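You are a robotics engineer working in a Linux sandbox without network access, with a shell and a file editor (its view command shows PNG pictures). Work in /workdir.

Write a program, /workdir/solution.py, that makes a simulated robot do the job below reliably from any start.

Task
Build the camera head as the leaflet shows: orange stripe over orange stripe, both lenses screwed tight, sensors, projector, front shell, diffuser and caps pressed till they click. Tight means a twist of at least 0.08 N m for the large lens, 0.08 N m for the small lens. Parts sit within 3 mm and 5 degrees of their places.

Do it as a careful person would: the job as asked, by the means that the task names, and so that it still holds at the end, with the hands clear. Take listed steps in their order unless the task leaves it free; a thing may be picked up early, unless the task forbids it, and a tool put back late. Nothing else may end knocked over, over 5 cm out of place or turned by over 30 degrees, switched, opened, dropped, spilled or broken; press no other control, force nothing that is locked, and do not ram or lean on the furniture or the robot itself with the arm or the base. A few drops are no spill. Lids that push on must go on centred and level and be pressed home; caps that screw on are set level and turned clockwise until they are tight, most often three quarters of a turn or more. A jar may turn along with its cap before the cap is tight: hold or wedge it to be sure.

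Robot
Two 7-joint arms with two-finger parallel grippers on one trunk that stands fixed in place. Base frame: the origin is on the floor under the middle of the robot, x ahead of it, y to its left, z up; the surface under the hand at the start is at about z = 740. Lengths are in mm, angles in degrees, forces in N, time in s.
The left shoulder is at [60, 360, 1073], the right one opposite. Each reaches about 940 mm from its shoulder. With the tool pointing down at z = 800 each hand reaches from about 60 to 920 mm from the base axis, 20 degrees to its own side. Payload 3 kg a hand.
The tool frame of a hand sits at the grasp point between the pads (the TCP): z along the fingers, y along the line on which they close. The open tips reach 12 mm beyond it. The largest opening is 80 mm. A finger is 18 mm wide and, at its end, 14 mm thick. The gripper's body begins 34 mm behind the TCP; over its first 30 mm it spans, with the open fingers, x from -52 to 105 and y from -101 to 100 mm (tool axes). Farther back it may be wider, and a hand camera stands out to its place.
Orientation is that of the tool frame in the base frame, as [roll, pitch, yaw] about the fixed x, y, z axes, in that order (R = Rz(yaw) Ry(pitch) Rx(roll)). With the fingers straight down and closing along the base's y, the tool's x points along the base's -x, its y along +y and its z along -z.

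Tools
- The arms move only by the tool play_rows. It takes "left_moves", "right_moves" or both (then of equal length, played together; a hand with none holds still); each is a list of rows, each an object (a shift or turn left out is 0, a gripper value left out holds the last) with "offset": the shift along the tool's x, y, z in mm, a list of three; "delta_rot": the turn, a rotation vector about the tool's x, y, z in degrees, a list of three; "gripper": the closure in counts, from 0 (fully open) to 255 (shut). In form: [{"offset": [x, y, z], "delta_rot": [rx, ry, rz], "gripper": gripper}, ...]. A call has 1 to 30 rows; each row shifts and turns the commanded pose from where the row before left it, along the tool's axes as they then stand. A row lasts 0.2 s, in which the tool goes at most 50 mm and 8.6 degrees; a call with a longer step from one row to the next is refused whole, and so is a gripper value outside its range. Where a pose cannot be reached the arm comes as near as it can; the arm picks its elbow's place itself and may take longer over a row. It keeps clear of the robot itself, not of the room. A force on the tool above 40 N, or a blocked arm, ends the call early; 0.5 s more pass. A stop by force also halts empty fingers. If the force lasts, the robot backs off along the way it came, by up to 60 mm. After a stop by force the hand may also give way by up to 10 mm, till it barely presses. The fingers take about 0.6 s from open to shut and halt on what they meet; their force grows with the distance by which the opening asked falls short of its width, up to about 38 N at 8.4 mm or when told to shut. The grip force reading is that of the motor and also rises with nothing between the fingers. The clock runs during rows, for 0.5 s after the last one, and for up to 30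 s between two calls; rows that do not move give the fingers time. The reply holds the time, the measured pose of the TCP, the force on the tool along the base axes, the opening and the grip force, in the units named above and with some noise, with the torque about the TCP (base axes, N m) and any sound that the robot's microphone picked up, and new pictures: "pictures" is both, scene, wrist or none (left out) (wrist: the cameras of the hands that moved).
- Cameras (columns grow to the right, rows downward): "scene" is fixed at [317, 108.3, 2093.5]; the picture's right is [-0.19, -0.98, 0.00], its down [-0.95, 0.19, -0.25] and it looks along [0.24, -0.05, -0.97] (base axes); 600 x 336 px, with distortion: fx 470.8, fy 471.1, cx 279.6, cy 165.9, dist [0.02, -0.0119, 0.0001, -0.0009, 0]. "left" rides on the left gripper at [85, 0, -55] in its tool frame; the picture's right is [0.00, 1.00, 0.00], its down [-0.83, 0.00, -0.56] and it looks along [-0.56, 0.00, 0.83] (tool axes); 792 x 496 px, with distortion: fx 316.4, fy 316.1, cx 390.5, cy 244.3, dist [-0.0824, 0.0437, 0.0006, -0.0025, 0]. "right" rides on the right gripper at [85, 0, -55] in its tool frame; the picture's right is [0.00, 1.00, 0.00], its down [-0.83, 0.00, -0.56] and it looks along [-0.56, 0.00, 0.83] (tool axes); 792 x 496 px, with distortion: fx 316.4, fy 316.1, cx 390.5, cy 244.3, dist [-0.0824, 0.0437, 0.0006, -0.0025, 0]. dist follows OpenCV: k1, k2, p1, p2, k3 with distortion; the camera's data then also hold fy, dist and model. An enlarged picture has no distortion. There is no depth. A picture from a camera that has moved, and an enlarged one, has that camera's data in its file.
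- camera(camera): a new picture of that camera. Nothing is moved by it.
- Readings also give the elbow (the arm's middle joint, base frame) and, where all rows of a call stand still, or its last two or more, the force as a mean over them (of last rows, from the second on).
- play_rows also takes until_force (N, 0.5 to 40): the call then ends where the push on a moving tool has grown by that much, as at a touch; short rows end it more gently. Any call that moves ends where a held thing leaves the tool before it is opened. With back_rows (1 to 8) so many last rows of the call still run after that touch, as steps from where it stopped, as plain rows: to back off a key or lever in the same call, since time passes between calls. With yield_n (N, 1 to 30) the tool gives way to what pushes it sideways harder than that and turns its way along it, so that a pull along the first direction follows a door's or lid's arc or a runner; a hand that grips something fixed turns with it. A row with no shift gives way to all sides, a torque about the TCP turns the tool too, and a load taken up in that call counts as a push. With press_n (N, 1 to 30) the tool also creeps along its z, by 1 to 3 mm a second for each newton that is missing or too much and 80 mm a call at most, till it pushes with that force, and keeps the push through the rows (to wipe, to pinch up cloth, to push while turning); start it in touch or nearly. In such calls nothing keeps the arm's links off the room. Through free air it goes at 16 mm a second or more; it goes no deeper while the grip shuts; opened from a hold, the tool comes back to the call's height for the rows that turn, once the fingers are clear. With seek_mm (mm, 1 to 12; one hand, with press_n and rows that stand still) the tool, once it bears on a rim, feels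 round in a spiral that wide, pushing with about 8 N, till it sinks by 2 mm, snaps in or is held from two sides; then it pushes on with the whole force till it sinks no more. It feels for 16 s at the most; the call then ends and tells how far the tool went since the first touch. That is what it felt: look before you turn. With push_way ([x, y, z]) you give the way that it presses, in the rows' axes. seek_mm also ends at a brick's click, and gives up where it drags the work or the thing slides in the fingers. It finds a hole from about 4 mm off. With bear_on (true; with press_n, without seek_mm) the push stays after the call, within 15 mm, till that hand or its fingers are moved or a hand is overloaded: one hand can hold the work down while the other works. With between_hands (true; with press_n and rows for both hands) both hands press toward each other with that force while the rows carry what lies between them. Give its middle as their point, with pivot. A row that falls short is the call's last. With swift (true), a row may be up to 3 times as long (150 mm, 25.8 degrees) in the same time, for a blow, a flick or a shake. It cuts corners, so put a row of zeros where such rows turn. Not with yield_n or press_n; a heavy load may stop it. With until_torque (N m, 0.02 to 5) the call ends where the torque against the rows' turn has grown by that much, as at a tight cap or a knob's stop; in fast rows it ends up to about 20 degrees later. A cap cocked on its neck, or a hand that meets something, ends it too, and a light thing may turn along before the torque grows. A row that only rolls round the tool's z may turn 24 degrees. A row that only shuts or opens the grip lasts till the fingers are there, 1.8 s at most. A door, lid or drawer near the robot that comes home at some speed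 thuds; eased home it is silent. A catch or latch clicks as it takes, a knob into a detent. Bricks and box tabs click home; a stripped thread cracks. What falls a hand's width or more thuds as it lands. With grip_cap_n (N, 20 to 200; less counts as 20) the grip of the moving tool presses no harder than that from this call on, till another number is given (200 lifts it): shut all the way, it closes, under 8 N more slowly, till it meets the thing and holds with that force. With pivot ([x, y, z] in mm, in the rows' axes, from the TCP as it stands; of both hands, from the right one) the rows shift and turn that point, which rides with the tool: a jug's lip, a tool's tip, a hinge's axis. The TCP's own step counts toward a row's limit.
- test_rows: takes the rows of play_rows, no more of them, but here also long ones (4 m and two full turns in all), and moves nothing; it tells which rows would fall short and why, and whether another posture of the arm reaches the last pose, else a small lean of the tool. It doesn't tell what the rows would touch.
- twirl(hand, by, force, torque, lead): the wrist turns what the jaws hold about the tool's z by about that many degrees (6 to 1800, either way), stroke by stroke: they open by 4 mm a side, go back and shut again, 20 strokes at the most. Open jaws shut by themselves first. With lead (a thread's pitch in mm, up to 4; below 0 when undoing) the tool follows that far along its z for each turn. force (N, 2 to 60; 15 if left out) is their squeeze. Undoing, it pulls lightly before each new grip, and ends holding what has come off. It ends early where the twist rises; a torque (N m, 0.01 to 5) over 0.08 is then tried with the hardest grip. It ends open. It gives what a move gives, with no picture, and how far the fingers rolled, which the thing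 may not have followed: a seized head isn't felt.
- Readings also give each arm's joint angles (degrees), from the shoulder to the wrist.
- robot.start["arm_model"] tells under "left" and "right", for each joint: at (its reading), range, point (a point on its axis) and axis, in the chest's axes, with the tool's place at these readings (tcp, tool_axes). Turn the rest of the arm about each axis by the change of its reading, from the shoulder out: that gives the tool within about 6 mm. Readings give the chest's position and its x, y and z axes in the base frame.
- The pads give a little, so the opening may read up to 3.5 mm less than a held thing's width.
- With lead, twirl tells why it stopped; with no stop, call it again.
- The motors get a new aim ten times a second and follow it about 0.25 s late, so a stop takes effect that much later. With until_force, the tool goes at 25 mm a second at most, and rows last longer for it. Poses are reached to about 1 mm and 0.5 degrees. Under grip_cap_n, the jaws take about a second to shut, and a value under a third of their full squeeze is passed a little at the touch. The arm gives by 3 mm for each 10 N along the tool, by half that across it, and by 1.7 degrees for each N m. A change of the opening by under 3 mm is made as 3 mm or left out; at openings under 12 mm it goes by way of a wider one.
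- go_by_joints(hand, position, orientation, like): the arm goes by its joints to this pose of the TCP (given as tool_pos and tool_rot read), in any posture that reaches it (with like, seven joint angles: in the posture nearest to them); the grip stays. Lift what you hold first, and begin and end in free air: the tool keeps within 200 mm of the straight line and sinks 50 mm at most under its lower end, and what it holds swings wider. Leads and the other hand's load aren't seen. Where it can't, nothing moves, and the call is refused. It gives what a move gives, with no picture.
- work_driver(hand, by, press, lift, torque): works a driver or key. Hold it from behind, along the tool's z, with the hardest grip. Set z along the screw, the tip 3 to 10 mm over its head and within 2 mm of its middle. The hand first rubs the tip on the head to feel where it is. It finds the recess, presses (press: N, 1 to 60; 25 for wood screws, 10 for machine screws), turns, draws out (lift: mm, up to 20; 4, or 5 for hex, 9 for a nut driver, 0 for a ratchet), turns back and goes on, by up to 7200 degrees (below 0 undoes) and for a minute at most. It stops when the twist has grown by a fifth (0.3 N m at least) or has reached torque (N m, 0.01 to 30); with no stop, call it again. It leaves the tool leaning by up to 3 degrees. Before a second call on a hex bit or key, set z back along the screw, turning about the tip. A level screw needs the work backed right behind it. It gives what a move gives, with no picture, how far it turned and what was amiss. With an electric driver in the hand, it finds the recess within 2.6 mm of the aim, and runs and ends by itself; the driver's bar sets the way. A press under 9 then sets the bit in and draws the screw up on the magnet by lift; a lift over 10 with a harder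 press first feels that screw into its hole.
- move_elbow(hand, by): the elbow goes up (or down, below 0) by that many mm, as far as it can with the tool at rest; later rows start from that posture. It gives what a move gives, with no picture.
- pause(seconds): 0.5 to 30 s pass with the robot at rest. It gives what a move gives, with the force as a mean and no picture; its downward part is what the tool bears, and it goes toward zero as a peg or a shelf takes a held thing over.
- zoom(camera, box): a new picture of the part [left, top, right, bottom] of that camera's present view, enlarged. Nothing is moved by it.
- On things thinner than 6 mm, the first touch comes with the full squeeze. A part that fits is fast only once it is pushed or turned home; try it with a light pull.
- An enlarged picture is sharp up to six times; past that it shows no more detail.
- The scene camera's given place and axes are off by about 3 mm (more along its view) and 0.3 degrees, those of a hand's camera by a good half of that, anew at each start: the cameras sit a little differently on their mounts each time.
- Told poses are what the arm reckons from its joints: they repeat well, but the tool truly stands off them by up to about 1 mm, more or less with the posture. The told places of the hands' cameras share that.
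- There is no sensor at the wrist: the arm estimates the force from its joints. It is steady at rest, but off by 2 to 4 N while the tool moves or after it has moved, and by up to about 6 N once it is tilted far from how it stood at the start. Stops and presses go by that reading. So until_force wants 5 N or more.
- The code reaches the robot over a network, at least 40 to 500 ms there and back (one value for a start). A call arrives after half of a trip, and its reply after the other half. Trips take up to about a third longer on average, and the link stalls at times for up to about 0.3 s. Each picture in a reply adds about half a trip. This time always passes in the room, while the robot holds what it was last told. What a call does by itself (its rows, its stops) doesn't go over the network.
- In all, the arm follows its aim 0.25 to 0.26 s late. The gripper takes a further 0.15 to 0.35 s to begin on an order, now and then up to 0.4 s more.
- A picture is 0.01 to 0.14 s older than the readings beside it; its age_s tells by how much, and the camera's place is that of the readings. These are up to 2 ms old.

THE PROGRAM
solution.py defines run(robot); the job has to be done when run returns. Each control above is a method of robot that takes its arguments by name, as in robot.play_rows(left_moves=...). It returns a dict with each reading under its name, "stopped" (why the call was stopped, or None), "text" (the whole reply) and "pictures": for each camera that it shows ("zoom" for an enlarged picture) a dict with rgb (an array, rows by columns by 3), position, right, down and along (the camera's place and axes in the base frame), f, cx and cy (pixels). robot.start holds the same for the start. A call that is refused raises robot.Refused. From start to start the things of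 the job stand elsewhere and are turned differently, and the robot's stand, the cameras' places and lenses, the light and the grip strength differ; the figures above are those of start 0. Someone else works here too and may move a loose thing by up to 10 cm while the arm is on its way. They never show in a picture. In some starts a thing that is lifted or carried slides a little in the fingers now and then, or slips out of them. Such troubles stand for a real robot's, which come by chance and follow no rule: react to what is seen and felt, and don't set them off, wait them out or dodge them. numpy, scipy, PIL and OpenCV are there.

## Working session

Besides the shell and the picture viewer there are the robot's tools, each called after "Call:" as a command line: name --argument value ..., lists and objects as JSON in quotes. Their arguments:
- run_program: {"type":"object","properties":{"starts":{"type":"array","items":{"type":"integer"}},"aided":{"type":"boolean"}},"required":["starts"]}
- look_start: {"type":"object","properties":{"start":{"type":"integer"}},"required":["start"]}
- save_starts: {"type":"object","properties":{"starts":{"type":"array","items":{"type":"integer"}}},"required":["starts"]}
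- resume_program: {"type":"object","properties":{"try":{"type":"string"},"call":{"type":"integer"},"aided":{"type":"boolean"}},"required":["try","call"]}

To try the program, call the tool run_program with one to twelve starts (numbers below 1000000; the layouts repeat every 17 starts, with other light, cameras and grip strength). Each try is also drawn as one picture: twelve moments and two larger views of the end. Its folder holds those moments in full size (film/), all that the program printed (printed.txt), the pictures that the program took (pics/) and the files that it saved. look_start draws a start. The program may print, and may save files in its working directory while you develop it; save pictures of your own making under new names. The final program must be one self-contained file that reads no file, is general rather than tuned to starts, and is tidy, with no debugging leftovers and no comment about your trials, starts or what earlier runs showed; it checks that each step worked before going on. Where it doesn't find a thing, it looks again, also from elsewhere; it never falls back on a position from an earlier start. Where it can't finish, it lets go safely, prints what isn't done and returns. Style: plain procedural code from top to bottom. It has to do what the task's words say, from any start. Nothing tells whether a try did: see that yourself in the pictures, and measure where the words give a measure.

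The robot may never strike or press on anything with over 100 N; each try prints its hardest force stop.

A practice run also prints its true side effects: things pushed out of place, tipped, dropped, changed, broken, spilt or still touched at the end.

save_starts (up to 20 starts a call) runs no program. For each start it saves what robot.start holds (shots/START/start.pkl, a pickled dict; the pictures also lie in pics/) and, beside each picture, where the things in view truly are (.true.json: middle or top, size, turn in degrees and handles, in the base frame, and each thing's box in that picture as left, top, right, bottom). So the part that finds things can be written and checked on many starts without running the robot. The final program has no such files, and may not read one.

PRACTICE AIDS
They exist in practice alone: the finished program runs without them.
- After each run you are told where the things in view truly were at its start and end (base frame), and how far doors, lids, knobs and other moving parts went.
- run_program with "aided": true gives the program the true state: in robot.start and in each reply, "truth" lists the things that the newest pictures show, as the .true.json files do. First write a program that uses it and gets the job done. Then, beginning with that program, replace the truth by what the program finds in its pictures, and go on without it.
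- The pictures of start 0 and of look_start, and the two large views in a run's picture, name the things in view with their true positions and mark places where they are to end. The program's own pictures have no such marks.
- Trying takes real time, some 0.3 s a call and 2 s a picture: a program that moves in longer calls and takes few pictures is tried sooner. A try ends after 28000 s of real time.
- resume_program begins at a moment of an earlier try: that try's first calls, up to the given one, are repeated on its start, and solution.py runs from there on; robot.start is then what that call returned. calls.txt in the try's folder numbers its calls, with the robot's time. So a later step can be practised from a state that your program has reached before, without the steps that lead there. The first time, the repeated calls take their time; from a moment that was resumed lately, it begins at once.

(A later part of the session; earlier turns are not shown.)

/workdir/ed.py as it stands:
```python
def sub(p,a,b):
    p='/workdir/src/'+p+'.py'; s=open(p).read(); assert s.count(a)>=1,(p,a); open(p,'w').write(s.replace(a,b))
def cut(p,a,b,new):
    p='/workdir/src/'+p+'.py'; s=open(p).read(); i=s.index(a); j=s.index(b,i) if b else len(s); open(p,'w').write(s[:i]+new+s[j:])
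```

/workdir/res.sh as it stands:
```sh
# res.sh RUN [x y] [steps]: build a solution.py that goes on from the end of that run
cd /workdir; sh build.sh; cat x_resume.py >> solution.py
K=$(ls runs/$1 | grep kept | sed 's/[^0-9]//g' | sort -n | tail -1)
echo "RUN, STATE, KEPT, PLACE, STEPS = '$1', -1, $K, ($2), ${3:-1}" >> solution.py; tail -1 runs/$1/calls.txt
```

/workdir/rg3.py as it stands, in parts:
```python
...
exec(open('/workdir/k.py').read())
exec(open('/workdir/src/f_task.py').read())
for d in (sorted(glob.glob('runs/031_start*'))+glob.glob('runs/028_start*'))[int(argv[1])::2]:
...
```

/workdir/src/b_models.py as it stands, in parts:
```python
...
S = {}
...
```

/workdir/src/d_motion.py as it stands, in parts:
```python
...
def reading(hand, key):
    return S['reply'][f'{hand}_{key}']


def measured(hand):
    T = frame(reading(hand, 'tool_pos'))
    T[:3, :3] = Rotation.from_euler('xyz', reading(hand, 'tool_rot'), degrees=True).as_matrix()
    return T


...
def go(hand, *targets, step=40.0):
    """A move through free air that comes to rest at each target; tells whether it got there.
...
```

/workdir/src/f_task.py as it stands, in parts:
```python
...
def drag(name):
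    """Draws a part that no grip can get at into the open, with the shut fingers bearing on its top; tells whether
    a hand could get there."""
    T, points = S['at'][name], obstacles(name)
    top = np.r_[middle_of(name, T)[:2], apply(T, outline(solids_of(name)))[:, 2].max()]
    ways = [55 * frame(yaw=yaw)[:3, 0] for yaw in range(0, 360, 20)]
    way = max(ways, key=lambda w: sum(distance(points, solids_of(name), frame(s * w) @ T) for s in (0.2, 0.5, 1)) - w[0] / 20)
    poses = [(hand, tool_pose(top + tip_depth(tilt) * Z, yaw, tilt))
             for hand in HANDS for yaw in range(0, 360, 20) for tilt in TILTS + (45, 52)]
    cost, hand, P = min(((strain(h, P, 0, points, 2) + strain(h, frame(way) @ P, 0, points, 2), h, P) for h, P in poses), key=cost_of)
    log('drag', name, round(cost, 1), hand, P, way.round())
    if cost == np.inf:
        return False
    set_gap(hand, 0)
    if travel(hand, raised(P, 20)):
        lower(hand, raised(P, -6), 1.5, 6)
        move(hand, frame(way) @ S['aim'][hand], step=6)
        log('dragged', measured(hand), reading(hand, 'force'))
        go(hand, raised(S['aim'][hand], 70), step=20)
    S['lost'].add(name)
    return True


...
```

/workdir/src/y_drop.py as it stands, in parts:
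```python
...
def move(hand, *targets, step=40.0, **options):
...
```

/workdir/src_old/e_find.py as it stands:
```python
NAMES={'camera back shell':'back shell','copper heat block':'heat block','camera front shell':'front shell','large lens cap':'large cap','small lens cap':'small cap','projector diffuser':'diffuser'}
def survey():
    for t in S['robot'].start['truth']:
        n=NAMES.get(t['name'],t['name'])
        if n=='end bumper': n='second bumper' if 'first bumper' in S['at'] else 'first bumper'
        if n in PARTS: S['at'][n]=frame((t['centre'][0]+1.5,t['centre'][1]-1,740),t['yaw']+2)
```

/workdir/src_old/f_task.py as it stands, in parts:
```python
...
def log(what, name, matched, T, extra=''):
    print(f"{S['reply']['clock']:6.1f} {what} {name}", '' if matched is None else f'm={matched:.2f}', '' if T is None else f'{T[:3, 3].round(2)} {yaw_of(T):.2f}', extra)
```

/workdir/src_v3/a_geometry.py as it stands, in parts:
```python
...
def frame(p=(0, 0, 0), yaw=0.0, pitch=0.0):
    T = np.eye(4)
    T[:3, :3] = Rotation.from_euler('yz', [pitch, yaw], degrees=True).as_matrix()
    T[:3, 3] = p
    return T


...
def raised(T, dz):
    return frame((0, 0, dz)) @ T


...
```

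```bash
cd /workdir && cat src/a_geometry.py src/d_motion.py src/e_find.py src/e_plan.py
```

```text
"""Builds the camera head: finds the parts with the hand cameras, then fits them in the leaflet's order.

Poses are 4 x 4 matrices, lengths mm, angles degrees. A part's frame lies under its middle, z up.
"""
import itertools

import cv2
import numpy as np
from scipy.optimize import linear_sum_assignment
from scipy.spatial import KDTree
from scipy.spatial.transform import Rotation

TABLE = 740.0

# ---------------------------------------------------------------- poses

X, Y, Z = np.eye(3)
inv = np.linalg.inv
norm = np.linalg.norm


def frame(p=(0, 0, 0), yaw=0.0, pitch=0.0):
    T = np.eye(4)
    T[:3, :3] = Rotation.from_euler('yz', [pitch, yaw], degrees=True).as_matrix()
    T[:3, 3] = p
    return T


def twist(d):
    """The pose for a shift d[:3] and a rotation vector d[3:]."""
    T = np.eye(4)
    T[:3, :3] = Rotation.from_rotvec(np.radians(d[3:])).as_matrix()
    T[:3, 3] = d[:3]
    return T


def untwist(T):
    return np.r_[T[:3, 3], np.degrees(Rotation.from_matrix(T[:3, :3]).as_rotvec())]


def apply(T, points):
    return np.asarray(points, float) @ T[:3, :3].T + T[:3, 3]


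def unit(v):
    return v / np.maximum(norm(v, axis=-1, keepdims=True), 1e-9)


def wrap(angle, period=360.0):
    return (angle + period / 2) % period - period / 2


def yaw_of(T):
    """The turn about the vertical, read from the y axis, which stays level when a pose is pitched."""
    return np.degrees(np.arctan2(-T[0, 1], T[1, 1]))


def lean_of(T):
    return np.degrees(np.arccos(np.clip(T[2, 2], -1, 1)))


def raised(T, dz):
    return frame((0, 0, dz)) @ T


def at_height(T, z):
    return raised(T, z - T[2, 3])


def tool_pose(p, yaw=0.0, tilt=0.0):
    """Fingers down; at yaw 0 the camera is on the robot's side, and a positive tilt lifts it."""
    return frame(p, yaw, 180 + tilt)


def tilt_of(T):
    level = inv(frame(yaw=yaw_of(T))) @ T
    return np.degrees(np.arctan2(-level[0, 2], -level[2, 2]))




# ---------------------------------------------------------------- the arms and the room that they have

HANDS = ('left', 'right')
SIDE = {'left': 1, 'right': -1}
MOUNT = frame((85, 0, -55), 0, -np.degrees(np.arctan2(85, 125))) @ frame(yaw=90)
# Palm, camera with its stalk, the box opposite, and the wrist, in the tool frame.
BODY = np.array([box(22, 101, -70, -34), box(30, 104, -110, -70), box(13, 14, -88, -51, (87, 0)), box(6, 14, -80, -57, (105, 0)),
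                 box(25, 5, -104, -72, (52, 0)), box(14, 17, -86, -47, (-39, 0)), box(40, 42, -148, -105, (-32, 48)),
                 box(48, 48, -260, -105)], float)
BODY_CORNERS = outline(BODY)
GIVE = 0.3  # mm per N along the tool


def other(hand):
    return 'right' if hand == 'left' else 'left'


def reading(hand, key):
    return S['reply'][f'{hand}_{key}']


def measured(hand):
    T = frame(reading(hand, 'tool_pos'))
    T[:3, :3] = Rotation.from_euler('xyz', reading(hand, 'tool_rot'), degrees=True).as_matrix()
    return T


def bearing(hand, T):
    d = T[:3, 3] - S['shoulder'][hand]
    return np.degrees(np.arctan2(d[1], d[0]))


def wrist_turn(hand, T):
    """The tool's yaw against the arm's bearing, counted from the middle of the last joint's range."""
    return wrap(yaw_of(T) - bearing(hand, T) + 45 * SIDE[hand])


def wrist_of(hand, T):
    """The way from the shoulder to the wrist at this pose of the tool."""
    axis = T[:3, 2]
    d = T[:3, 3] - 207 * axis - S['shoulder'][hand]
    return d - 88 * unit(d - axis * (d @ axis))


def stretch(hand, T):
    """How far the wrist is from the shoulder; the straight arm spans 719 mm."""
    return norm(wrist_of(hand, T))


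def wrist_bend(hand, T):
    """How far the tool is bent in from the line of the forearm, and how far to the side, with the elbow up."""
    d = wrist_of(hand, T)
    at_wrist = np.arccos(min((d @ d + 393 ** 2 - 327 ** 2) / (2 * 393 * norm(d)), 1))
    forearm = 78 + np.degrees(np.arcsin(unit(d)[2]) - at_wrist)
    outward, sideways, up = T[:3, 2] @ frame(yaw=np.degrees(np.arctan2(d[1], d[0])))[:3, :3]
    return forearm - np.degrees(np.arctan2(outward, -up)), abs(np.degrees(np.arcsin(sideways)))


def in_reach(hand, T, spare=0.0):
    return 260 < stretch(hand, T) < 708 - spare and abs(wrist_turn(hand, T)) < 156 - spare


def drawn_in(hand, T, distance):
    return frame(-distance * frame(yaw=bearing(hand, T))[:3, 0]) @ T


def obstacles(*but):
    """Points in all that stands on the table."""
    but += S['held'][:1] if S['held'] else ()
    return np.vstack([S['leaflet']] + [apply(T, filled(solids_of(name))) for name, T in S['at'].items() if name not in but])


def distance(points, solids, T):
    """The least distance of the points from the solids at the pose T, up to 40 mm."""
    points = apply(inv(T), points)
    middle = np.c_[solids[:, :2], solids[:, 4:6].mean(1)]
    half = np.c_[solids[:, 2:4], np.ptp(solids[:, 4:6], axis=1) / 2]
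    points = points[((points > (middle - half).min(0) - 40) & (points < (middle + half).max(0) + 40)).all(1)]
    return norm(np.maximum(np.abs(points[:, None] - middle) - half, 0), axis=2).min(initial=40)


def room(T, gap, points):
    """How far the hand stays from the points, and its body from the table."""
    above_table = apply(T, BODY_CORNERS)[:, 2].min() - TABLE
    return min(distance(points, hand_solids(gap)[1:], T), distance(points, BODY, T), above_table)


# ---------------------------------------------------------------- moving


def counts(gap):
    return int(np.clip(round(255 * (1 - gap / 80)), 0, 255))


def play(hand, rows, **options):
    """Plays the rows; tells whether they ran to their end."""
    for i in range(0, len(rows), 30):
        S['reply'] = S['robot'].play_rows(**{f'{hand}_moves': rows[i:i + 30]}, **options)
        S['clicked'] |= 'snap' in S['reply']['text'] or 'click' in S['reply']['text']
        if S['reply']['stopped']:
            log('stopped', S['reply']['stopped'], quiet='until_force' in options and 'changed by as much' in S['reply']['stopped'])
            S['aim'][hand] = measured(hand)
            return False
    return True


def set_gap(hand, gap, most_squeeze=200):
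    for _ in range(2):
        if play(hand, [{'gripper': counts(gap)}], grip_cap_n=most_squeeze):
            return


def between(hand, a, b, step):
    """Poses from a to b on a straight line, turning the way that the wrist allows; b alone if the two are the same."""
    turn = wrist_turn(hand, b) + bearing(hand, b) - wrist_turn(hand, a) - bearing(hand, a)
    rest = untwist(inv(frame(yaw=turn) @ a) @ b)[3:]
    n = int(max(1, np.ceil(norm(b[:3, 3] - a[:3, 3]) / step), np.ceil((abs(turn) + norm(rest)) / 8.4)))
    poses = []
    for s in np.arange(1, n + 1) / n:
        T = frame(yaw=s * turn) @ a @ twist(np.r_[0, 0, 0, s * rest])
        T[:3, 3] = a[:3, 3] + s * (b[:3, 3] - a[:3, 3])
        poses.append(T)
    return poses


def path(hand, stops, step):
    return [stops[0]] + [T for a, b in zip(stops, stops[1:]) for T in between(hand, a, b, step)]


def move(hand, *targets, step=40.0, **options):
    """Goes through the targets in straight lines; tells whether nothing stopped it."""
    poses = path(hand, [S['aim'][hand], *targets], step)
    steps = [untwist(inv(a) @ b) for a, b in zip(poses, poses[1:])]
    S['aim'][hand] = poses[-1]
    return play(hand, [{'offset': d[:3].tolist(), 'delta_rot': d[3:].tolist()} for d in steps], **options)


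def go(hand, *targets, step=40.0):
    """A move through free air that comes to rest at each target; tells whether it got there.

    Rows count from the pose that was last commanded, which readings show only with some scatter; so the aim is
    drawn a part of the way toward the reading, and all the way if the hand ends wide of it."""
    for _ in range(2):
        if not move(hand, *[T for T in targets for _ in range(2)], step=step):
            return False
        error = untwist(inv(targets[-1]) @ measured(hand))
        wide = max(norm(error[:3]), 2 * norm(error[3:]))
        S['aim'][hand] = targets[-1] @ twist(error * (1 if wide > 1.8 else 0.3))
        if wide <= 1.8:
            return True
        log('wide', hand, error.round(1), round(stretch(hand, targets[-1])), round(wrist_turn(hand, targets[-1])), targets[-1], reading(hand, 'joint angles'), S['reply']['text'][-300:].split('\n')[-1], quiet=wide < 4)
        targets = targets[-1:]
    return wide < 4


def lower(hand, T, step, force=8):
    """Goes straight down to T, or till it touches something; gives how far above T it ends."""
    if not move(hand, T, step=step, until_force=force) and 'measured one' not in S['reply']['stopped']:
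        S['aim'][hand] = at_height(T, measured(hand)[2, 3])
    return measured(hand)[2, 3] - T[2, 3]


def route(hand, goal):
    """Stops on a way to the goal, up, across and down, that keeps the hand and its load clear and within reach."""
    start, points, gap = S['aim'][hand], obstacles(), reading(hand, 'finger_gap')
    load = (solids_of(S['held'][0]), S['held'][1]) if S['held'] else None
    lowest = max(start[2, 3], goal[2, 3])
    if norm(start[:2, 3] - goal[:2, 3]) > 100:
        lowest = max(lowest, TABLE + 55 + (norm(load[1][:3, 3]) if load else 70))
    best = None
    for z, pull in itertools.product(lowest + np.arange(0, 240, 15), (0, 120)):
        a, b = at_height(start, z), at_height(goal, z)
        stops = [a, *[drawn_in(hand, T, pull) for T in (a, b) if pull and T[0, 3] > 600], b]
        poses = path(hand, stops, 20)
        clear = min(min(room(T, gap, points), distance(points, load[0], T @ load[1]) if load else 40) for T in poses)
        merit = min(clear, 12) - max(0, max(stretch(hand, T) for T in poses) - 712)
        if best is None or merit > best[0] + 1:
            best = merit, stops
        if merit >= 12:
            break
    log('route', round(best[0], 1), quiet=best[0] > 6)
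    stops = [start, *best[1], goal]
    return [b for a, b in zip(stops, stops[1:]) if norm(untwist(inv(a) @ b)) > 1] or [goal]


def travel(hand, goal):
    """Clears the other hand out of the way, then goes to the goal; tells whether it got there."""
    park(other(hand))
    S['parked'].discard(hand)
    return go(hand, *route(hand, goal), goal, step=30 if S['held'] else 45)


def elbow_astray(hand):
    return abs(reading(hand, 'joint angles')[2]) > 65


def park(hand):
    """Takes the hand to its own side, and brings the elbow back up if it has swung round."""
    if hand not in S['parked']:
        T = tool_pose((380, 440 * SIDE[hand], TABLE + 230))
        if go(hand, *route(hand, T), step=45) and elbow_astray(hand):
            log('ELBOW', hand, reading(hand, 'joint angles'))
            S['reply'] = S['robot'].go_by_joints(hand=hand, position=T[:3, 3].tolist(), orientation=[180, 0, 180],
                                                 like=S['robot'].start[f'{hand}_joint angles'])
            S['aim'][hand] = measured(hand)
            log('now', reading(hand, 'joint angles'), measured(hand))
        S['parked'].add(hand)


# ---------------------------------------------------------------- the hand cameras


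def white_balance(hand):
    """The gains that take the camera's colour cast out, from the table's green in its first picture."""
    pic = dict(S['robot'].start['pictures'][hand], T=measured(hand) @ MOUNT)
    uv = project(pic, [(x, y, TABLE) for x in range(340, 800, 10) for y in range(-480, 481, 10)]).astype(int)
    uv = uv[((uv >= 0) & (uv < pic['rgb'].shape[1::-1])).all(1)]
    gains = TABLE_GREEN / np.median(pic['rgb'][uv[:, 1], uv[:, 0]], 0)
    return gains / gains[1]


def snap(hand, points=None):
    """A picture without distortion, enlarged on the points if some are given."""
    lens_data = S['robot'].start['pictures'][hand]
    size = np.array(lens_data['rgb'].shape[1::-1], float)
    low, high = np.zeros(2), size
    tool = measured(hand)
    if points is not None:
        uv = np.clip(project(dict(lens_data, T=tool @ S['mount'][hand]), points), 0, size)
        half = size * np.clip((np.ptp(uv, axis=0) / size).max() * 0.53, 1 / 12, 0.5)
        middle = np.clip((uv.max(0) + uv.min(0)) / 2, half, size - half)
        low, high = middle - half, middle + half
    picture = S['robot'].zoom(camera=hand, box=[int(v) for v in np.r_[low, high]])['pictures']['zoom']
    axes = np.stack([picture['right'], picture['down'], picture['along']], 1)
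    tool[:3, :3] = Rotation.from_matrix(axes @ MOUNT[:3, :3].T).as_matrix()
    S['n'] = S.get('n', 0) + 1  # log
    rgb = (picture['rgb'] * S['balance'][hand]).astype(np.float32)
    return {'n': S['n'], 'hand': hand, 'rgb': rgb, 'tone': tone_of(rgb), 'f': picture['f'], 'cx': picture['cx'], 'cy': picture['cy'],
            'T': tool @ S['mount'][hand], 'tool': tool, 'fingers': (hand_solids(reading(hand, 'finger_gap')), tool)}


def calibrate(hand):
    """Finds how the camera sits on its mount from where it sees the finger pads at two openings."""
    views = []
    for gap in (72, 14):
        set_gap(hand, gap)
        gap = reading(hand, 'finger_gap')
        pic = snap(hand, apply(measured(hand), outline([box(16, gap / 2 + 18, -8, 14)])))
        views.append((dict(pic, T=MOUNT), finger_pads(gap), []))
    guess = twist(search_edges(*views[0][:2], frame(), [], frame(), np.array([6.0, 6, 6, 0, 0, 0])))
    T, matched = fit(views, guess, np.zeros(6), (4, 4, 4, 0.15, 0.15, 0.15), guess @ frame(MOUNT[:3, 3]))
    S['mount'][hand] = inv(T) @ MOUNT
    log('calibrated', hand, round(matched, 2), (S['mount'][hand][:3, 3] - MOUNT[:3, 3]).round(2))
    return matched > 0.6


# ---------------------------------------------------------------- looking for the parts, and measuring them

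VIEWPOINTS = [(690, 200), (550, 330), (400, 200), (690, -200), (550, -330), (400, -200),
              (560, -60), (700, -420), (330, -400), (300, 60), (700, 420), (330, 400), (740, 30)]


def look_down(x, y):
    """A wide picture of the table from about 300 mm above this place."""
    hand = 'left' if y > 0 else 'right'
    T = tool_pose((x + 72, y, TABLE + 260), 0, 12)
    while stretch(hand, T) > 700:
        T = drawn_in(hand, T, 15)
    set_gap(hand, 0)
    travel(hand, T)
    return snap(hand)


def find(names, first=(), least=0):
    """Looks from more and more places till these parts are found; from the least number also for the leaflet."""
    known = [(solids_of(name), T) for name, T in S['at'].items() if name not in names and name not in S['lost']] + S['paper']
    seen, edge, found = [], [], {}
    for count, (x, y) in enumerate([*first, *VIEWPOINTS], 1):
        pic = look_down(x, y)
        log('look', x, y, keep=pic)
        if count <= least:
            edge += white_edge(pic)
            S['leaflet'], S['paper'] = leaflet_from(edge)
        for may_be in sightings(pic, names, known):
            name = max(may_be, key=lambda n: may_be[n][0])
            if all(distance(middle_of(name, may_be[name][1])[None], *thing) > 4 for thing in known):
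                seen.append(may_be)
        found = identify(seen, names)
        if count >= least and all(name in found and found[name][0] > 0.72 - 0.03 * count for name in names):
< truncated lines 371-408 >
...name)) for pic in pics]
        T, matched = search_pose(views, name, place, reach, views[0][1][1:], hints)
        for pic in pics:  # log
            log('close', name, round(matched, 2), middle_of(name, T).round(1), T, keep=pic)
        if matched < least:
            return False
        place, reach, hints = middle_of(name, T)[:2], 10, [T]
    S['at'][name] = settled(name, T)
    S['lost'].discard(name)
    return True


def find_again(name):
    """Looks for a part that is not where it was: close by, then all over the table, then on the two shells."""
    place = S['at'][name][:2, 3]
    near = [place + shift for shift in ((-70, 0), (-30, 130), (-30, -130))]
    if name == BASE:
        return find([name], near)
    if look_closely(name, place):
        return True
    sighted = find([name], near)
    places = [middle_of(name, S['at'][name])[:2]] * sighted + [T[:2, 3] for n, T in S['at'].items() if 'shell' in n and n != name]
    S['lost'].add(name)
    if any(look_closely(name, place) for place in places) or sighted:
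        S['lost'].discard(name)
    return name not in S['lost']


def around(solids, T, margin):
    """Corner points of a box that holds the solids with a margin."""
    corners, margins = outline(solids), np.array([margin, margin, margin / 3])
    return apply(T, list(itertools.product(*zip(corners.min(0) - margins, corners.max(0) + margins))))


def covers(pic, but):
    """All that may hide the named part in the picture."""
    poses = {name: T for name, T in S['at'].items() if name != BASE and name not in S['lost']}
    if but != BASE:
        poses.update({name: seat_of(name) for name in S['fitted']})
    if S['held'] and S['held'][0] != but:
        poses[S['held'][0]] = pic['tool'] @ S['held'][1]
    return [pic['fingers']] + [(PARTS[name]['model']['solids'], T) for name, T in poses.items() if name != but]


def inspect(hand, name, any_way=False):
    """Takes a close picture of a part and measures its place; gives the picture, or None if the part is not there.

    With any_way it may also rest in another way than was thought."""
    T = S['at'][name]
    pic = snap(hand, around(solids_of(name), T, 12))
    hiding = covers(pic, name)
    best = recognise(pic, name, T, hiding, 8, 16 if lying(T) else 7, any_way)
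    if any_way and best[1] < 0.8 and PARTS[name]['size'][0] < 100 and is_level(name, T):
        second = recognise_any_rest(pic, name, T, hiding)
        log('any rest', round(best[1], 2), round(second[1], 2), second[0])
        best = second if merit(pic, name, *second, hiding) > 1.1 * merit(pic, name, *best, hiding) else best
    log('inspect', name, round(best[1], 2), best[0], untwist(inv(T) @ best[0])[[0, 1, 5]].round(1), keep=pic)
    if best[1] < 0.55:
        S['lost'].add(name)
        return None
    S['at'][name] = best[0]
    return pic


def open_views(hand, T, shifts):
    """Those of the tool's poses, shifted level from T away from its camera and sideways, that it can take."""
    points, axes = obstacles(), frame(yaw=yaw_of(T))[:3, :2]
    poses = [frame(axes @ shift) @ T for shift in shifts]
    return [P for P in poses if in_reach(hand, P) and room(P, reading(hand, 'finger_gap'), points) > 8]


def check_stripe():
    """Looks at the back shell's long sides till its stripe shows, which tells its ends apart."""
    for height, yaw, hand in itertools.product((110, 160), (90, -90), sorted(HANDS, key=lambda h: h in S['parked'])):
        T = S['at'][BASE] @ tool_pose((0, 0, height), yaw) @ frame((35, 0, 0))
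        if in_reach(hand, T, 10) and room(T, 0, obstacles()) > 12:
            set_gap(hand, 0)
            pic = travel(hand, T) and inspect(hand, BASE, any_way=True)
            log('stripe', pic and round(mark_shows(pic, BASE, S['at'][BASE]), 3), keep=pic or None)
            if pic and mark_shows(pic, BASE, S['at'][BASE]) > 0.015:
                S['lost'].discard(BASE)
                return True
    return False


def seen_in_hand(hand):
    """The held part's pose in the tool frame as the camera sees it, or None.

    Between the pads it can slide downward and swing; it is taken to have gone far only if that fits clearly better."""
    name, held = S['held']
    pic = snap(hand, around(solids_of(name), measured(hand) @ held, 12))
    model = squeezed(model_of(name), 0.956) if 'bumper' in name else model_of(name)
    views, T = [(pic, model, covers(pic, name))], pic['tool'] @ S['seen']
    sideways = 12 * max(abs(pic['tool'][2, 0]), abs(S['grip'][2, 0]))
    near = fit(views, T, (0, 0, 1.5, 0, 1.5, 0), (0.3 + sideways / 6, 0.3, 2, 0.3, 2, 0.3), pic['tool'])
    far = fit(views, T, (2 + sideways, 0, 13, 0, 9, 0), (1 + sideways, 0.3, 13, 0.3, 9, 0.3), pic['tool'])
    T, matched = far if far[1] > near[1] + 0.08 else near
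    log('in hand', round(near[1], 2), round(far[1], 2), untwist(inv(pic['tool']) @ T @ inv(held))[[0, 2, 4]].round(2), keep=pic)
    return inv(pic['tool']) @ T if matched > 0.55 else None


# ---------------------------------------------------------------- choosing grips and places

TILTS = (0, 8, -8, 15, -15, 22, -22, 30, -28, 38)


def width(name, G):
    """The part's width between the pads with the grip G, which is the tool's pose in the part's frame."""
    return thickness(name, G[:3, 1])


def spread(name, G):
    """The opening that just clears the part, which is more than its width if the grip is askew."""
    return 2 * np.abs(apply(inv(G), outline(solids_of(name)))[:, 1]).max()


def tip_depth(tilt):
    return 12 * np.cos(np.radians(tilt)) + 9 * abs(np.sin(np.radians(tilt)))


def grip(name, yaw, tilt):
    """A grip from above; a tilted tool stands higher, so that its tips reach no lower."""
    x, z = PARTS[name]['grip']
    return tool_pose((x, 0, max(z, solids_of(name)[:, 5].max() - 28) + max(tip_depth(tilt) - 12, 0)), yaw, tilt)


def lowest_tcp(tilt):
    """The least height over the table at which the tips and the hand's body clear it."""
    return max(tip_depth(tilt) + 2, 4.2 - apply(tool_pose((0, 0, 0), 0, tilt), BODY_CORNERS)[:, 2].min())


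def turning_grips(name, T):
    """Grips for turning up a part that rests at T on its side or on its head.

    The camera is toward the end that is to come up, and the hand leans so that it can lean a quarter turn the other way."""
    tilt, half_height = -35 if 'lens' in name else -32, thickness(name, T[2, :3]) / 2
    if lying(T):
        yaws, half_length = [np.degrees(np.arctan2(T[1, 2], T[0, 2]))], PARTS[name]['size'][2] / 2
        ahead = np.clip(lowest_tcp(tilt + 90) - half_length, 0, 0.4 * half_length)
    else:
        yaws, ahead = yaw_of(T) + np.arange(0, 360, min(PARTS[name]['turn'], 180) or 15), 0
    above = max(lowest_tcp(tilt) - half_height, half_height - 14, 0)
    return [(0, inv(T) @ frame(middle_of(name, T), yaw) @ tool_pose((ahead, 0, above), 180, tilt)) for yaw in yaws]


def lifting_grips(name, T, most_skew):
    """Grips from above, each with its price, on a part that rests anyhow at T; the pads may have to square it up."""
    heights = apply(T, outline(solids_of(name)))[:, 2]
    point = np.r_[middle_of(name, T)[:2], max(heights.max() - 12, heights.min() + 14)]
    if upright(T):
        point = apply(T, grip(name, 0, 0)[:3, 3])
    level_axis = T[:3, np.abs(T[2, :3]).argmin()]
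    grips = []
    for yaw in np.degrees(np.arctan2(level_axis[1], level_axis[0])) + np.arange(0, 360, 15):
        closing = frame(yaw=yaw)[:3, 1]
        askew = skew(name, T, closing)
        if askew > most_skew or PARTS[name]['size'][0] > 100 and abs(closing @ T[:3, 0]) > 0.12:
            continue
        for tilt, rise in itertools.product(TILTS + (45, 52), (0, 6)):
            z = max(point[2] + rise + max(tip_depth(tilt) - 12, 0), TABLE + lowest_tcp(tilt))
            if z < heights.max() + 8:
                grips.append((1.2 * askew + 4 * rise, inv(T) @ tool_pose((*point[:2], z), yaw, tilt)))
    return grips


def let_go_height(name):
    """The circuit board is let go on its pins just above its seat, where the fingers still clear the walls."""
    return 2.3 if name == 'circuit board' else 0.0


def strain(hand, T, gap, points, least):
    """How awkward the pose is, the more so if it has failed before; infinite if it is out of reach or leaves the
    hand less than the least room."""
    if not in_reach(hand, T, 4) or not in_reach(hand, raised(T, 50), 4):
        return np.inf
    clear = room(T, gap, points)
    if clear < least:
        return np.inf
    bend, aside = wrist_bend(hand, T)
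    turn = abs(wrist_turn(hand, T)) + np.degrees(np.arctan2(aside, max(bend, 0) + 20))
    failures = sum(h == hand and norm(untwist(inv(P) @ T)) < 25 for h, P in S['failed'])
    return (max(stretch(hand, T) - 675, 0) / 2 + max(turn - 120, 0) / 2 + turn / 30 + 3 * max(aside / 2 - bend - 5, 0)
            + abs(tilt_of(T)) + 3 * max(least + 7 - clear, 0) + 35 * failures)


def pick_strain(hand, name, T, G, points):
    """The strain of a grip on the part at T, with a small price on a change of hand or yaw, so that plans last."""
    change = 6 if hand in S['parked'] else min(abs(wrap(yaw_of(T @ G) - yaw_of(S['aim'][hand]))) / 10, 5)
    return strain(hand, T @ G, spread(name, G) + 9, points, 3) + change


def best_seat(hand, name, G, points):
    """The least strain with which the hand brings the part to its seat with this grip, and the part's turn there."""
    is_round = PARTS[name]['turn'] == 0
    options = [(np.inf, 0)]
    for turn in range(0, 360, 15 if is_round else max(PARTS[name]['turn'], 180)):
        T = raised(seat_of(name, turn), let_go_height(name)) @ G
        askew = abs(wrap(yaw_of(T) - yaw_of(S['at'][BASE]), 180)) if is_round else 0
        if askew < 38:
            options.append((strain(hand, T, width(name, G) + 7, points, 2 if is_round else 0.1) + askew / 6, turn))
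    return min(options)


def fitting_grips(name):
    """The grips with which the part can go in: a lens needs an upright tool, a part that clicks nearly so."""
    yaws = (90, -90) if name == 'heat block' else (0, 180) if PARTS[name]['turn'] else range(0, 360, 15)
    tilts = TILTS[:1 if 'lens' in name else 3 if PARTS[name]['clicks'] else 7]
    return [grip(name, yaw, tilt) for tilt in tilts for yaw in yaws]


def seat_in_reach(name):
    points = obstacles(name)
    return any(best_seat(hand, name, G, points)[0] < np.inf for G in fitting_grips(name) for hand in HANDS)


def fitting_plan(name, T, points):
    """The best (cost, hand, grip) that takes the part from the pose T to its seat."""
    best = np.inf, None, None
    for G, hand in itertools.product(fitting_grips(name), HANDS):
        cost = pick_strain(hand, name, T, G, points) + (3 * abs(tilt_of(G)) if PARTS[name]['clicks'] else 0)
        if cost < best[0]:
            best = min(best, (cost + best_seat(hand, name, G, points)[0], hand, G), key=cost_of)
    return best


def lifting_plan(name, T, grips, points):
    """The best (cost, hand, grip) out of these grips, each with its price, that lifts the part from the pose T."""
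    best = np.inf, None, None
    for (price, G), hand in itertools.product(sorted(grips, key=lambda g: g[0] + abs(tilt_of(T @ g[1]))), HANDS):
        if price + abs(tilt_of(T @ G)) < best[0]:
            best = min(best, (price + pick_strain(hand, name, T, G, points), hand, G), key=cost_of)
    return best


def next_plan(name, T, points):
    """The plan that fits the part, or turns it up if it has tipped over; a part that leans can do neither."""
    if not is_level(name, T):
        return np.inf, None, None
    return fitting_plan(name, T, points) if upright(T) else lifting_plan(name, T, turning_grips(name, T), points)


def fetching_plan(name, T, points, most_skew=42):
    """The plan that just lifts the part, to set it down in a better place."""
    return lifting_plan(name, T, lifting_grips(name, T, most_skew), points)


def cost_of(plan):
    return plan[0]


def choose(name):
    """What to do next with the part: (whether it goes straight to its seat or is turned up, hand, grip), or None."""
    points, T = obstacles(name), S['at'][name]
    plan, direct = next_plan(name, T, points), True
    if plan[0] > 90:
        cost, hand, G = fetching_plan(name, T, points)
        if cost + (1000 if name in S['set down'] else 60) < plan[0]:
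            plan, direct = (cost, hand, G), False
    log('plan', name, direct, round(plan[0], 1), plan[1], None if plan[2] is None else (round(yaw_of(plan[2])), round(tilt_of(plan[2]))))
    return (direct, *plan[1:]) if plan[0] < np.inf else None


def will_be_hemmed_in(name):
    """Whether the growing assembly will leave the hand little room to take this part when its turn comes."""
    before = list(PARTS)[:list(PARTS).index(name)]
    others = obstacles(name, *before)
    built = np.vstack([others] + [apply(seat_of(n), filled(PARTS[n]['model']['solids'])) for n in before])
    without, with_it = [fetching_plan(name, S['at'][name], points, 1)[0] for points in (others, built)]
    return with_it > without + 45


def ends_in_reach(T):
    """Whether both ends of the back shell at the pose T are well within reach of a hand that points down."""
    return all(any(in_reach(hand, T @ tool_pose((x, 0, 40), yaw), 25) for hand in HANDS for yaw in (0, 180))
               for x in (-78, 78))


def free_place(hand, name, G, rest):
    """A pose on the table where the hand can set the part down on this rest, and go on from there; or None."""
    points, rest = obstacles(name), raised(rest, max(lowest_tcp(tilt_of(rest @ G)) - 1.9 - (rest @ G)[2, 3], 0))
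    radius = norm(apply(rest, outline(solids_of(name)))[:, :2], axis=1).max()
    grid = np.array([(x, y, TABLE) for x in range(380, 740, 20) for y in range(-320, 321, 20)], float)
    clear = KDTree(points[:, :2]).query(grid[:, :2])[0] - radius
    near = S['aim'][hand][:2, 3] if name == BASE else (S['at'][BASE][:2, 3] + (520, 0)) / 2
    order = np.argsort(norm(grid[:, :2] - near, axis=1) + 6 * np.maximum(55 - clear, 0))
    best = np.inf, None
    for k, i in enumerate(order[clear[order] > (-25 if radius > 60 else 15)][::3]):
        if any(norm(P[:2, 3] - grid[i, :2]) < 50 for _, P in S['failed']):
            continue
        for turn in (0, 25, -25, 50, -50, 75, -75, 100, -100, 125, -125, 150, -150, 180):
            T = frame(grid[i], yaw_of(S['aim'][hand]) - yaw_of(rest @ G) + turn) @ rest
            cost = strain(hand, T @ G, width(name, G) + 12, points, 2) - abs(tilt_of(T @ G)) + k + abs(turn) / 20
            if cost < best[0] and distance(points, solids_of(name), T) > 15:
                if name == BASE:
                    cost += abs(turn) if ends_in_reach(T) else np.inf
                elif name == S['step'] or not upright(T):
                    cost += min(next_plan(name, T, points)[0], 200)
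                best = min(best, (cost, T), key=cost_of)
        if best[0] < k + (45 if upright(rest) else 100):
            break
    return best[1]
```

Call:
resume_program --try "038_start1026" --call 338

```text
start 1026: the program ran to its end; ended at 756 s after 117 calls; force stops 0; side effects: none; picture: runs/039_start1026/film.png
truly, at the start (base frame, mm): camera back shell middle [680.0, -83.0, 753.0], turned -93.0 degrees; copper heat block middle [718.0, 94.0, 746.0], turned 114.0 degrees; circuit board middle [521.0, 11.0, 747.0], turned -29.0 degrees; end bumper middle [600.0, 201.0, 762.0], turned -166.0 degrees; end bumper middle [668.0, 244.0, 762.0], turned 131.0 degrees; depth sensor middle [754.0, -29.0, 749.0], turned -65.0 degrees; dot projector middle [769.0, 197.0, 749.0], turned -51.0 degrees; colour sensor middle [743.0, 249.0, 749.0], turned 6.0 degrees; camera front shell middle [603.0, -297.0, 758.0], turned -119.0 degrees; large lens middle [806.0, -106.0, 758.0], turned -66.0 degrees; large lens cap middle [802.0, -222.0, 746.0], turned 103.0 degrees; small lens middle [740.0, -225.0, 755.0], turned -82.0 degrees; small lens cap middle [769.0, -292.0, 746.0], turned -89.0 degrees; projector diffuser middle [704.0, -317.0, 747.0], turned -78.0 degrees
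truly, at the end (base frame, mm): camera back shell middle [681.0, -83.0, 753.0], turned -93.0 degrees; copper heat block middle [681.0, -82.0, 750.0], turned -93.0 degrees; circuit board middle [681.0, -82.0, 763.0], turned -93.0 degrees; end bumper middle [600.0, 201.0, 762.0], turned -166.0 degrees; end bumper middle [668.0, 244.0, 762.0], turned 131.0 degrees; depth sensor middle [540.0, 0.0, 749.0], turned -65.0 degrees; dot projector middle [769.0, 197.0, 749.0], turned -51.0 degrees; colour sensor middle [743.0, 249.0, 749.0], turned 6.0 degrees; camera front shell middle [603.0, -297.0, 758.0], turned -119.0 degrees; large lens middle [806.0, -106.0, 758.0], turned -66.0 degrees; large lens cap middle [802.0, -222.0, 746.0], turned 103.0 degrees; small lens middle [740.0, -225.0, 755.0], turned -82.0 degrees; small lens cap middle [769.0, -292.0, 746.0], turned -89.0 degrees; projector diffuser middle [704.0, -317.0, 747.0], turned -78.0 degrees
circuit board True
```

```bash
cd /workdir && cat x_resume.py; cut -c1-220 runs/039_start1026/log.txt | head -70; sed -n 38,80p src/e_find.py
```

```text
def run(robot):
    import pickle, glob, json
    d = '/workdir/runs/' + RUN
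    S.update(pickle.load(open(sorted(glob.glob(d + '/state_*.pkl'), key=lambda f: int(f.split('_')[-1][:-4]))[STATE], 'rb')))
    S.update(pickle.load(open(f'{d}/kept{KEPT}.pkl', 'rb'))[1])
    S.setdefault('paper', [])
    start = dict(robot.start)
    start['pictures'] = {h: dict(json.load(open(f'{d}/pics/000_{h}.json')), rgb=np.zeros((496, 792, 3))) for h in HANDS}
    for h in HANDS:
        start[f'{h}_joint angles'] = [6.5, -4.5, 4.0, 132.2, 0.4, 52.4, 10.3]

    class Proxy:
        def __getattr__(self, k):
            return start if k == 'start' else getattr(robot, k)
    S.update({'robot': Proxy(), 'reply': robot.start, 'n': 0, 'held': None, 'parked': set(), 'failed': []})
    S['aim'] = {h: measured(h) for h in HANDS}
    S['lost'] = {S['step']}
    if PLACE:
        S['at'][S['step']] = frame((*PLACE, TABLE))
    for name in [n for n in PARTS if n not in S['fitted']][:STEPS]:
        S['step'], S['failed'] = name, []
        ok = build_in(name)
        print(name, ok)
        if not ok:
            break
        S['fitted'].append(name)
    for h in HANDS:
        park(h)


488 base 0.89 (680.5 -82.9 740.0 y-92.5)
488 close circuit board 0.82 [625.4 -79.8 747.5] (625.3 -79.8 740.0 y-92.1) #1
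488 close circuit board 0.82 [625.4 -79.8 747.5] (625.3 -79.8 740.0 y-92.1) #2
488 close circuit board 0.82 [625.4 -79.8 747.5] (625.3 -79.8 740.0 y-92.1) #3
505 close circuit board 0.93 [625.5 -79.7 748] (625.5 -79.7 740.5 y-92.2) #4
505 close circuit board 0.93 [625.5 -79.7 748] (625.5 -79.7 740.5 y-92.2) #5
505 close circuit board 0.93 [625.5 -79.7 748] (625.5 -79.7 740.5 y-92.2) #6
505 plan circuit board True inf None None
505 drag circuit board 0.3 left (625.5 -79.7 766.0 y-80.0) [-55 0 0]
531 dragged (571.4 -79.1 767.4 y-80.1) [2.2, 3.8, -1.8]
542 base 0.9 (681.2 -83.0 740.0 y-92.7)
542 close circuit board 0.77 [624.5 -80.1 748] (624.4 -80.1 740.5 y-92.3) #7
542 close circuit board 0.77 [624.5 -80.1 748] (624.4 -80.1 740.5 y-92.3) #8
542 close circuit board 0.77 [624.5 -80.1 748] (624.4 -80.1 740.5 y-92.3) #9
559 close circuit board 0.94 [624.6 -80.1 747.8] (624.6 -80.1 740.3 y-92.4) #10
559 close circuit board 0.94 [624.6 -80.1 747.8] (624.6 -80.1 740.3 y-92.4) #11
559 close circuit board 0.94 [624.6 -80.1 747.8] (624.6 -80.1 740.3 y-92.4) #12
559 plan circuit board True inf None None
559 drag circuit board 0.3 left (624.6 -80.1 766.0 y-80.0) [-55 0 0]
581 dragged (569.7 -79.4 767.2 y-80.1) [3.1, 0.8, -0.2]
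591 base 0.88 (681.2 -82.9 740.0 y-92.7)
591 close circuit board 0.74 [623 -79.9 747.6] (623.0 -79.9 740.1 y-92.1) #13
591 close circuit board 0.74 [623 -79.9 747.6] (623.0 -79.9 740.1 y-92.1) #14
591 close circuit board 0.74 [623 -79.9 747.6] (623.0 -79.9 740.1 y-92.1) #15
608 close circuit board 0.92 [623.2 -79.8 747.8] (623.2 -79.8 740.3 y-92.4) #16
608 close circuit board 0.92 [623.2 -79.8 747.8] (623.2 -79.8 740.3 y-92.4) #17
608 close circuit board 0.92 [623.2 -79.8 747.8] (623.2 -79.8 740.3 y-92.4) #18
608 plan circuit board True inf None None
608 drag circuit board 0.3 left (623.2 -79.8 766.0 y-80.0) [-55 0 0]
630 dragged (568.7 -78.5 766.9 y-80.2) [2.9, 1.3, -1.6]
641 base 0.89 (681.3 -83.0 740.0 y-92.7)
641 close circuit board 0.75 [618.8 -80.1 747.9] (618.7 -80.2 740.4 y-91.4) #19
641 close circuit board 0.75 [618.8 -80.1 747.9] (618.7 -80.2 740.4 y-91.4) #20
641 close circuit board 0.75 [618.8 -80.1 747.9] (618.7 -80.2 740.4 y-91.4) #21
657 close circuit board 0.95 [618.8 -79.9 748.2] (618.8 -79.9 740.7 y-91.5) #22
657 close circuit board 0.95 [618.8 -79.9 748.2] (618.8 -79.9 740.7 y-91.5) #23
657 close circuit board 0.95 [618.8 -79.9 748.2] (618.8 -79.9 740.7 y-91.5) #24
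657 plan circuit board True inf None None
657 drag circuit board 0.3 left (618.8 -79.9 766.0 y-80.0) [-55 0 0]
678 dragged (563.8 -79.7 767.2 y-80.1) [3.2, 2.0, -2.0]
688 base 0.91 (681.0 -82.9 740.0 y-92.7)
688 close circuit board 0.74 [610.2 -79.9 747.8] (610.1 -79.9 740.3 y-91.3) #25
688 close circuit board 0.74 [610.2 -79.9 747.8] (610.1 -79.9 740.3 y-91.3) #26
688 close circuit board 0.74 [610.2 -79.9 747.8] (610.1 -79.9 740.3 y-91.3) #27
705 close circuit board 0.94 [610.6 -79.6 747.6] (610.6 -79.6 740.1 y-91.4) #28
705 close circuit board 0.94 [610.6 -79.6 747.6] (610.6 -79.6 740.1 y-91.4) #29
705 close circuit board 0.94 [610.6 -79.6 747.6] (610.6 -79.6 740.1 y-91.4) #30
705 plan circuit board True 36.5 right (180, 0)
724 inspect circuit board 0.97 (610.0 -79.7 740.0 y-91.3) [0 -0.7 0.1] #31
730 at grip True [-0.05 -0.11 0.43] #32
733 gripped 35.4 37.9
733 in hand 0.96 0.96 [0.05 -0.13 0.06] #33
737 inspect back shell 0.84 (680.5 -82.4 740.0 y-92.5) [-0.4 -0.5 0.2] #34
740 inspect back shell 0.81 (680.1 -82.5 740.0 y-92.7) [0.1 -0.4 -0.2] #35
740 seat 0.83 [0.13 0.21 0.44 0.1] #35
743 in hand 0.91 0.92 [0.06 -0.09 0.05] #36
747 touch (0.0, 0.0) 2.19 [0.26 0.38] [0.46 0.38] [0.1 0.2 -0.6] False
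747 home circuit board 2.19 False
751 seated circuit board 0.9 0.26 #37
        S['at'][name] = T
        S['lost'].discard(name)
        log('found', name, round(score, 2), T, count)
    return len(found) == len(names) and (BASE not in names or check_stripe())


def close_views(corners, height):
    """Pictures of what lies within these corners from three sides, each with the TCP at this height over the table."""
    T = tool_pose((*corners[:, :2].mean(0), TABLE + height), 0, 12)
    hand = min(HANDS, key=lambda h: max(stretch(h, T), 660) + 15 * (h in S['parked']))
    set_gap(hand, 0)
    pics = []
    for shift in ((20, 55, 0), (70, 0, 0), (20, -55, 0)):
        look = frame(shift) @ T
        for _ in range(30):
            if stretch(hand, look) > 700 or room(look, 0, obstacles()) < 10:
                look = drawn_in(hand, look, 10)
        if travel(hand, look):
            pics.append(snap(hand, corners))
    return pics


def look_closely(name, place, reach=95):
    """Searches round this place for a part that may have come to rest on or against others; tells whether it is there.

    What is found in the wide pictures is measured again in enlarged ones."""
    T, hints = frame((*place, TABLE)), [seat_of(name, turn) for turn in (0, 90)]
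    for solids, margin, height, least in (([box(reach, reach, 0, 50)], 0, 165, 0.5), (solids_of(name), 22, 135, 0.62)):
        pics = close_views(around(solids, T, margin), height)
        if len(pics) < 2:
            return False
        if not margin and norm(S['at'][BASE][:2, 3] - place) < reach + 30:  # the part may have knocked it
            base, matched = fit_level([(pic, covers(pic, BASE)) for pic in pics], model_of(BASE), S['at'][BASE], 7, 5)
            log('base', round(matched, 2), base)
            S['at'][BASE] = base if matched > 0.55 else S['at'][BASE]
        views = [(pic, covers(pic, name)) for pic in pics]
        T, matched = search_pose(views, name, place, reach, views[0][1][1:], hints)
        for pic in pics:  # log
            log('close', name, round(matched, 2), middle_of(name, T).round(1), T, keep=pic)
        if matched < least:
            return False
        place, reach, hints = middle_of(name, T)[:2], 10, [T]
    S['at'][name] = settled(name, T)
```

```bash
cd /workdir && cat > /tmp/e.py <<'EOF'
from ed import *
sub('f_task.py', """        move(hand, frame(way) @ S['aim'][hand], step=6)
        log('dragged', measured(hand), reading(hand, 'force'))
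        go(hand, raised(S['aim'][hand], 70), step=20)
""", """        move(hand, *[S['aim'][hand]] * 5, frame(way) @ S['aim'][hand], step=5, press_n=8)
        log('dragged', measured(hand), reading(hand, 'force'))
        S['aim'][hand] = measured(hand)
        go(hand, raised(S['aim'][hand], 70), step=20)
""")
EOF
PYTHONPATH=/workdir python3 /tmp/e.py; sh res.sh 038_start1026 "640,-60"
```

```text
338 476.6 s play_rowsTraceback (most recent call last):
  File "/tmp/e.py", line 2, in <module>
    sub('f_task.py', """        move(hand, frame(way) @ S['aim'][hand], step=6)
    ~~~^^^^^^^^^^^^^^^^^^^^^^^^^^^^^^^^^^^^^^^^^^^^^^^^^^^^^^^^^^^^^^^^^^^^^^^^
            log('dragged', measured(hand), reading(hand, 'force'))
            ^^^^^^^^^^^^^^^^^^^^^^^^^^^^^^^^^^^^^^^^^^^^^^^^^^^^^^
    ...<4 lines>...
            go(hand, raised(S['aim'][hand], 70), step=20)
            ^^^^^^^^^^^^^^^^^^^^^^^^^^^^^^^^^^^^^^^^^^^^^
    """)
    ^^^^
  File "/workdir/ed.py", line 2, in sub
    p='/workdir/src/'+p+'.py'; s=open(p).read(); assert s.count(a)>=1,(p,a); open(p,'w').write(s.replace(a,b))
                                 ~~~~^^^
FileNotFoundError: [Errno 2] No such file or directory: '/workdir/src/f_task.py.py'
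```

Call:
resume_program --try "038_start1026" --call 338

```text
start 1026: the program ran to its end; ended at 805 s after 137 calls; force stops 0; side effects: none; picture: runs/040_start1026/film.png
truly, at the start (base frame, mm): camera back shell middle [680.0, -83.0, 753.0], turned -93.0 degrees; copper heat block middle [718.0, 94.0, 746.0], turned 114.0 degrees; circuit board middle [521.0, 11.0, 747.0], turned -29.0 degrees; end bumper middle [600.0, 201.0, 762.0], turned -166.0 degrees; end bumper middle [668.0, 244.0, 762.0], turned 131.0 degrees; depth sensor middle [754.0, -29.0, 749.0], turned -65.0 degrees; dot projector middle [769.0, 197.0, 749.0], turned -51.0 degrees; colour sensor middle [743.0, 249.0, 749.0], turned 6.0 degrees; camera front shell middle [603.0, -297.0, 758.0], turned -119.0 degrees; large lens middle [806.0, -106.0, 758.0], turned -66.0 degrees; large lens cap middle [802.0, -222.0, 746.0], turned 103.0 degrees; small lens middle [740.0, -225.0, 755.0], turned -82.0 degrees; small lens cap middle [769.0, -292.0, 746.0], turned -89.0 degrees; projector diffuser middle [704.0, -317.0, 747.0], turned -78.0 degrees
truly, at the end (base frame, mm): camera back shell middle [681.0, -83.0, 753.0], turned -93.0 degrees; copper heat block middle [681.0, -83.0, 750.0], turned -93.0 degrees; circuit board middle [681.0, -83.0, 763.0], turned -92.0 degrees; end bumper middle [600.0, 201.0, 762.0], turned -166.0 degrees; end bumper middle [668.0, 244.0, 762.0], turned 131.0 degrees; depth sensor middle [540.0, 0.0, 749.0], turned -65.0 degrees; dot projector middle [769.0, 197.0, 749.0], turned -51.0 degrees; colour sensor middle [743.0, 249.0, 749.0], turned 6.0 degrees; camera front shell middle [603.0, -297.0, 758.0], turned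 -119.0 degrees; large lens middle [806.0, -106.0, 758.0], turned -66.0 degrees; large lens cap middle [802.0, -222.0, 746.0], turned 103.0 degrees; small lens middle [740.0, -225.0, 755.0], turned -82.0 degrees; small lens cap middle [769.0, -292.0, 746.0], turned -89.0 degrees; projector diffuser middle [704.0, -317.0, 747.0], turned -78.0 degrees
circuit board True
```

```bash
cd /workdir && sed -i "s/'f_task.py'/'f_task'/" /tmp/e.py && PYTHONPATH=/workdir python3 /tmp/e.py && sh res.sh 038_start1026 "640,-60" && grep -n "press_n" solution.py
```

```text
338 476.6 s play_rows
1662:        move(hand, *[S['aim'][hand]] * 5, frame(way) @ S['aim'][hand], step=5, press_n=8)
```

Call:
resume_program --try "038_start1026" --call 338

```text
start 1026: the program ran to its end; ended at 608 s after 61 calls; force stops 0; side effects: none; picture: runs/041_start1026/film.png
truly, at the start (base frame, mm): camera back shell middle [680.0, -83.0, 753.0], turned -93.0 degrees; copper heat block middle [718.0, 94.0, 746.0], turned 114.0 degrees; circuit board middle [521.0, 11.0, 747.0], turned -29.0 degrees; end bumper middle [600.0, 201.0, 762.0], turned -166.0 degrees; end bumper middle [668.0, 244.0, 762.0], turned 131.0 degrees; depth sensor middle [754.0, -29.0, 749.0], turned -65.0 degrees; dot projector middle [769.0, 197.0, 749.0], turned -51.0 degrees; colour sensor middle [743.0, 249.0, 749.0], turned 6.0 degrees; camera front shell middle [603.0, -297.0, 758.0], turned -119.0 degrees; large lens middle [806.0, -106.0, 758.0], turned -66.0 degrees; large lens cap middle [802.0, -222.0, 746.0], turned 103.0 degrees; small lens middle [740.0, -225.0, 755.0], turned -82.0 degrees; small lens cap middle [769.0, -292.0, 746.0], turned -89.0 degrees; projector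 diffuser middle [704.0, -317.0, 747.0], turned -78.0 degrees
truly, at the end (base frame, mm): camera back shell middle [681.0, -83.0, 753.0], turned -93.0 degrees; copper heat block middle [681.0, -83.0, 750.0], turned -93.0 degrees; circuit board middle [681.0, -83.0, 763.0], turned -93.0 degrees; end bumper middle [600.0, 201.0, 762.0], turned -166.0 degrees; end bumper middle [668.0, 244.0, 762.0], turned 131.0 degrees; depth sensor middle [540.0, 0.0, 749.0], turned -65.0 degrees; dot projector middle [769.0, 197.0, 749.0], turned -51.0 degrees; colour sensor middle [743.0, 249.0, 749.0], turned 6.0 degrees; camera front shell middle [603.0, -297.0, 758.0], turned -119.0 degrees; large lens middle [806.0, -106.0, 758.0], turned -66.0 degrees; large lens cap middle [802.0, -222.0, 746.0], turned 103.0 degrees; small lens middle [740.0, -225.0, 755.0], turned -82.0 degrees; small lens cap middle [769.0, -292.0, 746.0], turned -89.0 degrees; projector diffuser middle [704.0, -317.0, 747.0], turned -78.0 degrees
circuit board True
```

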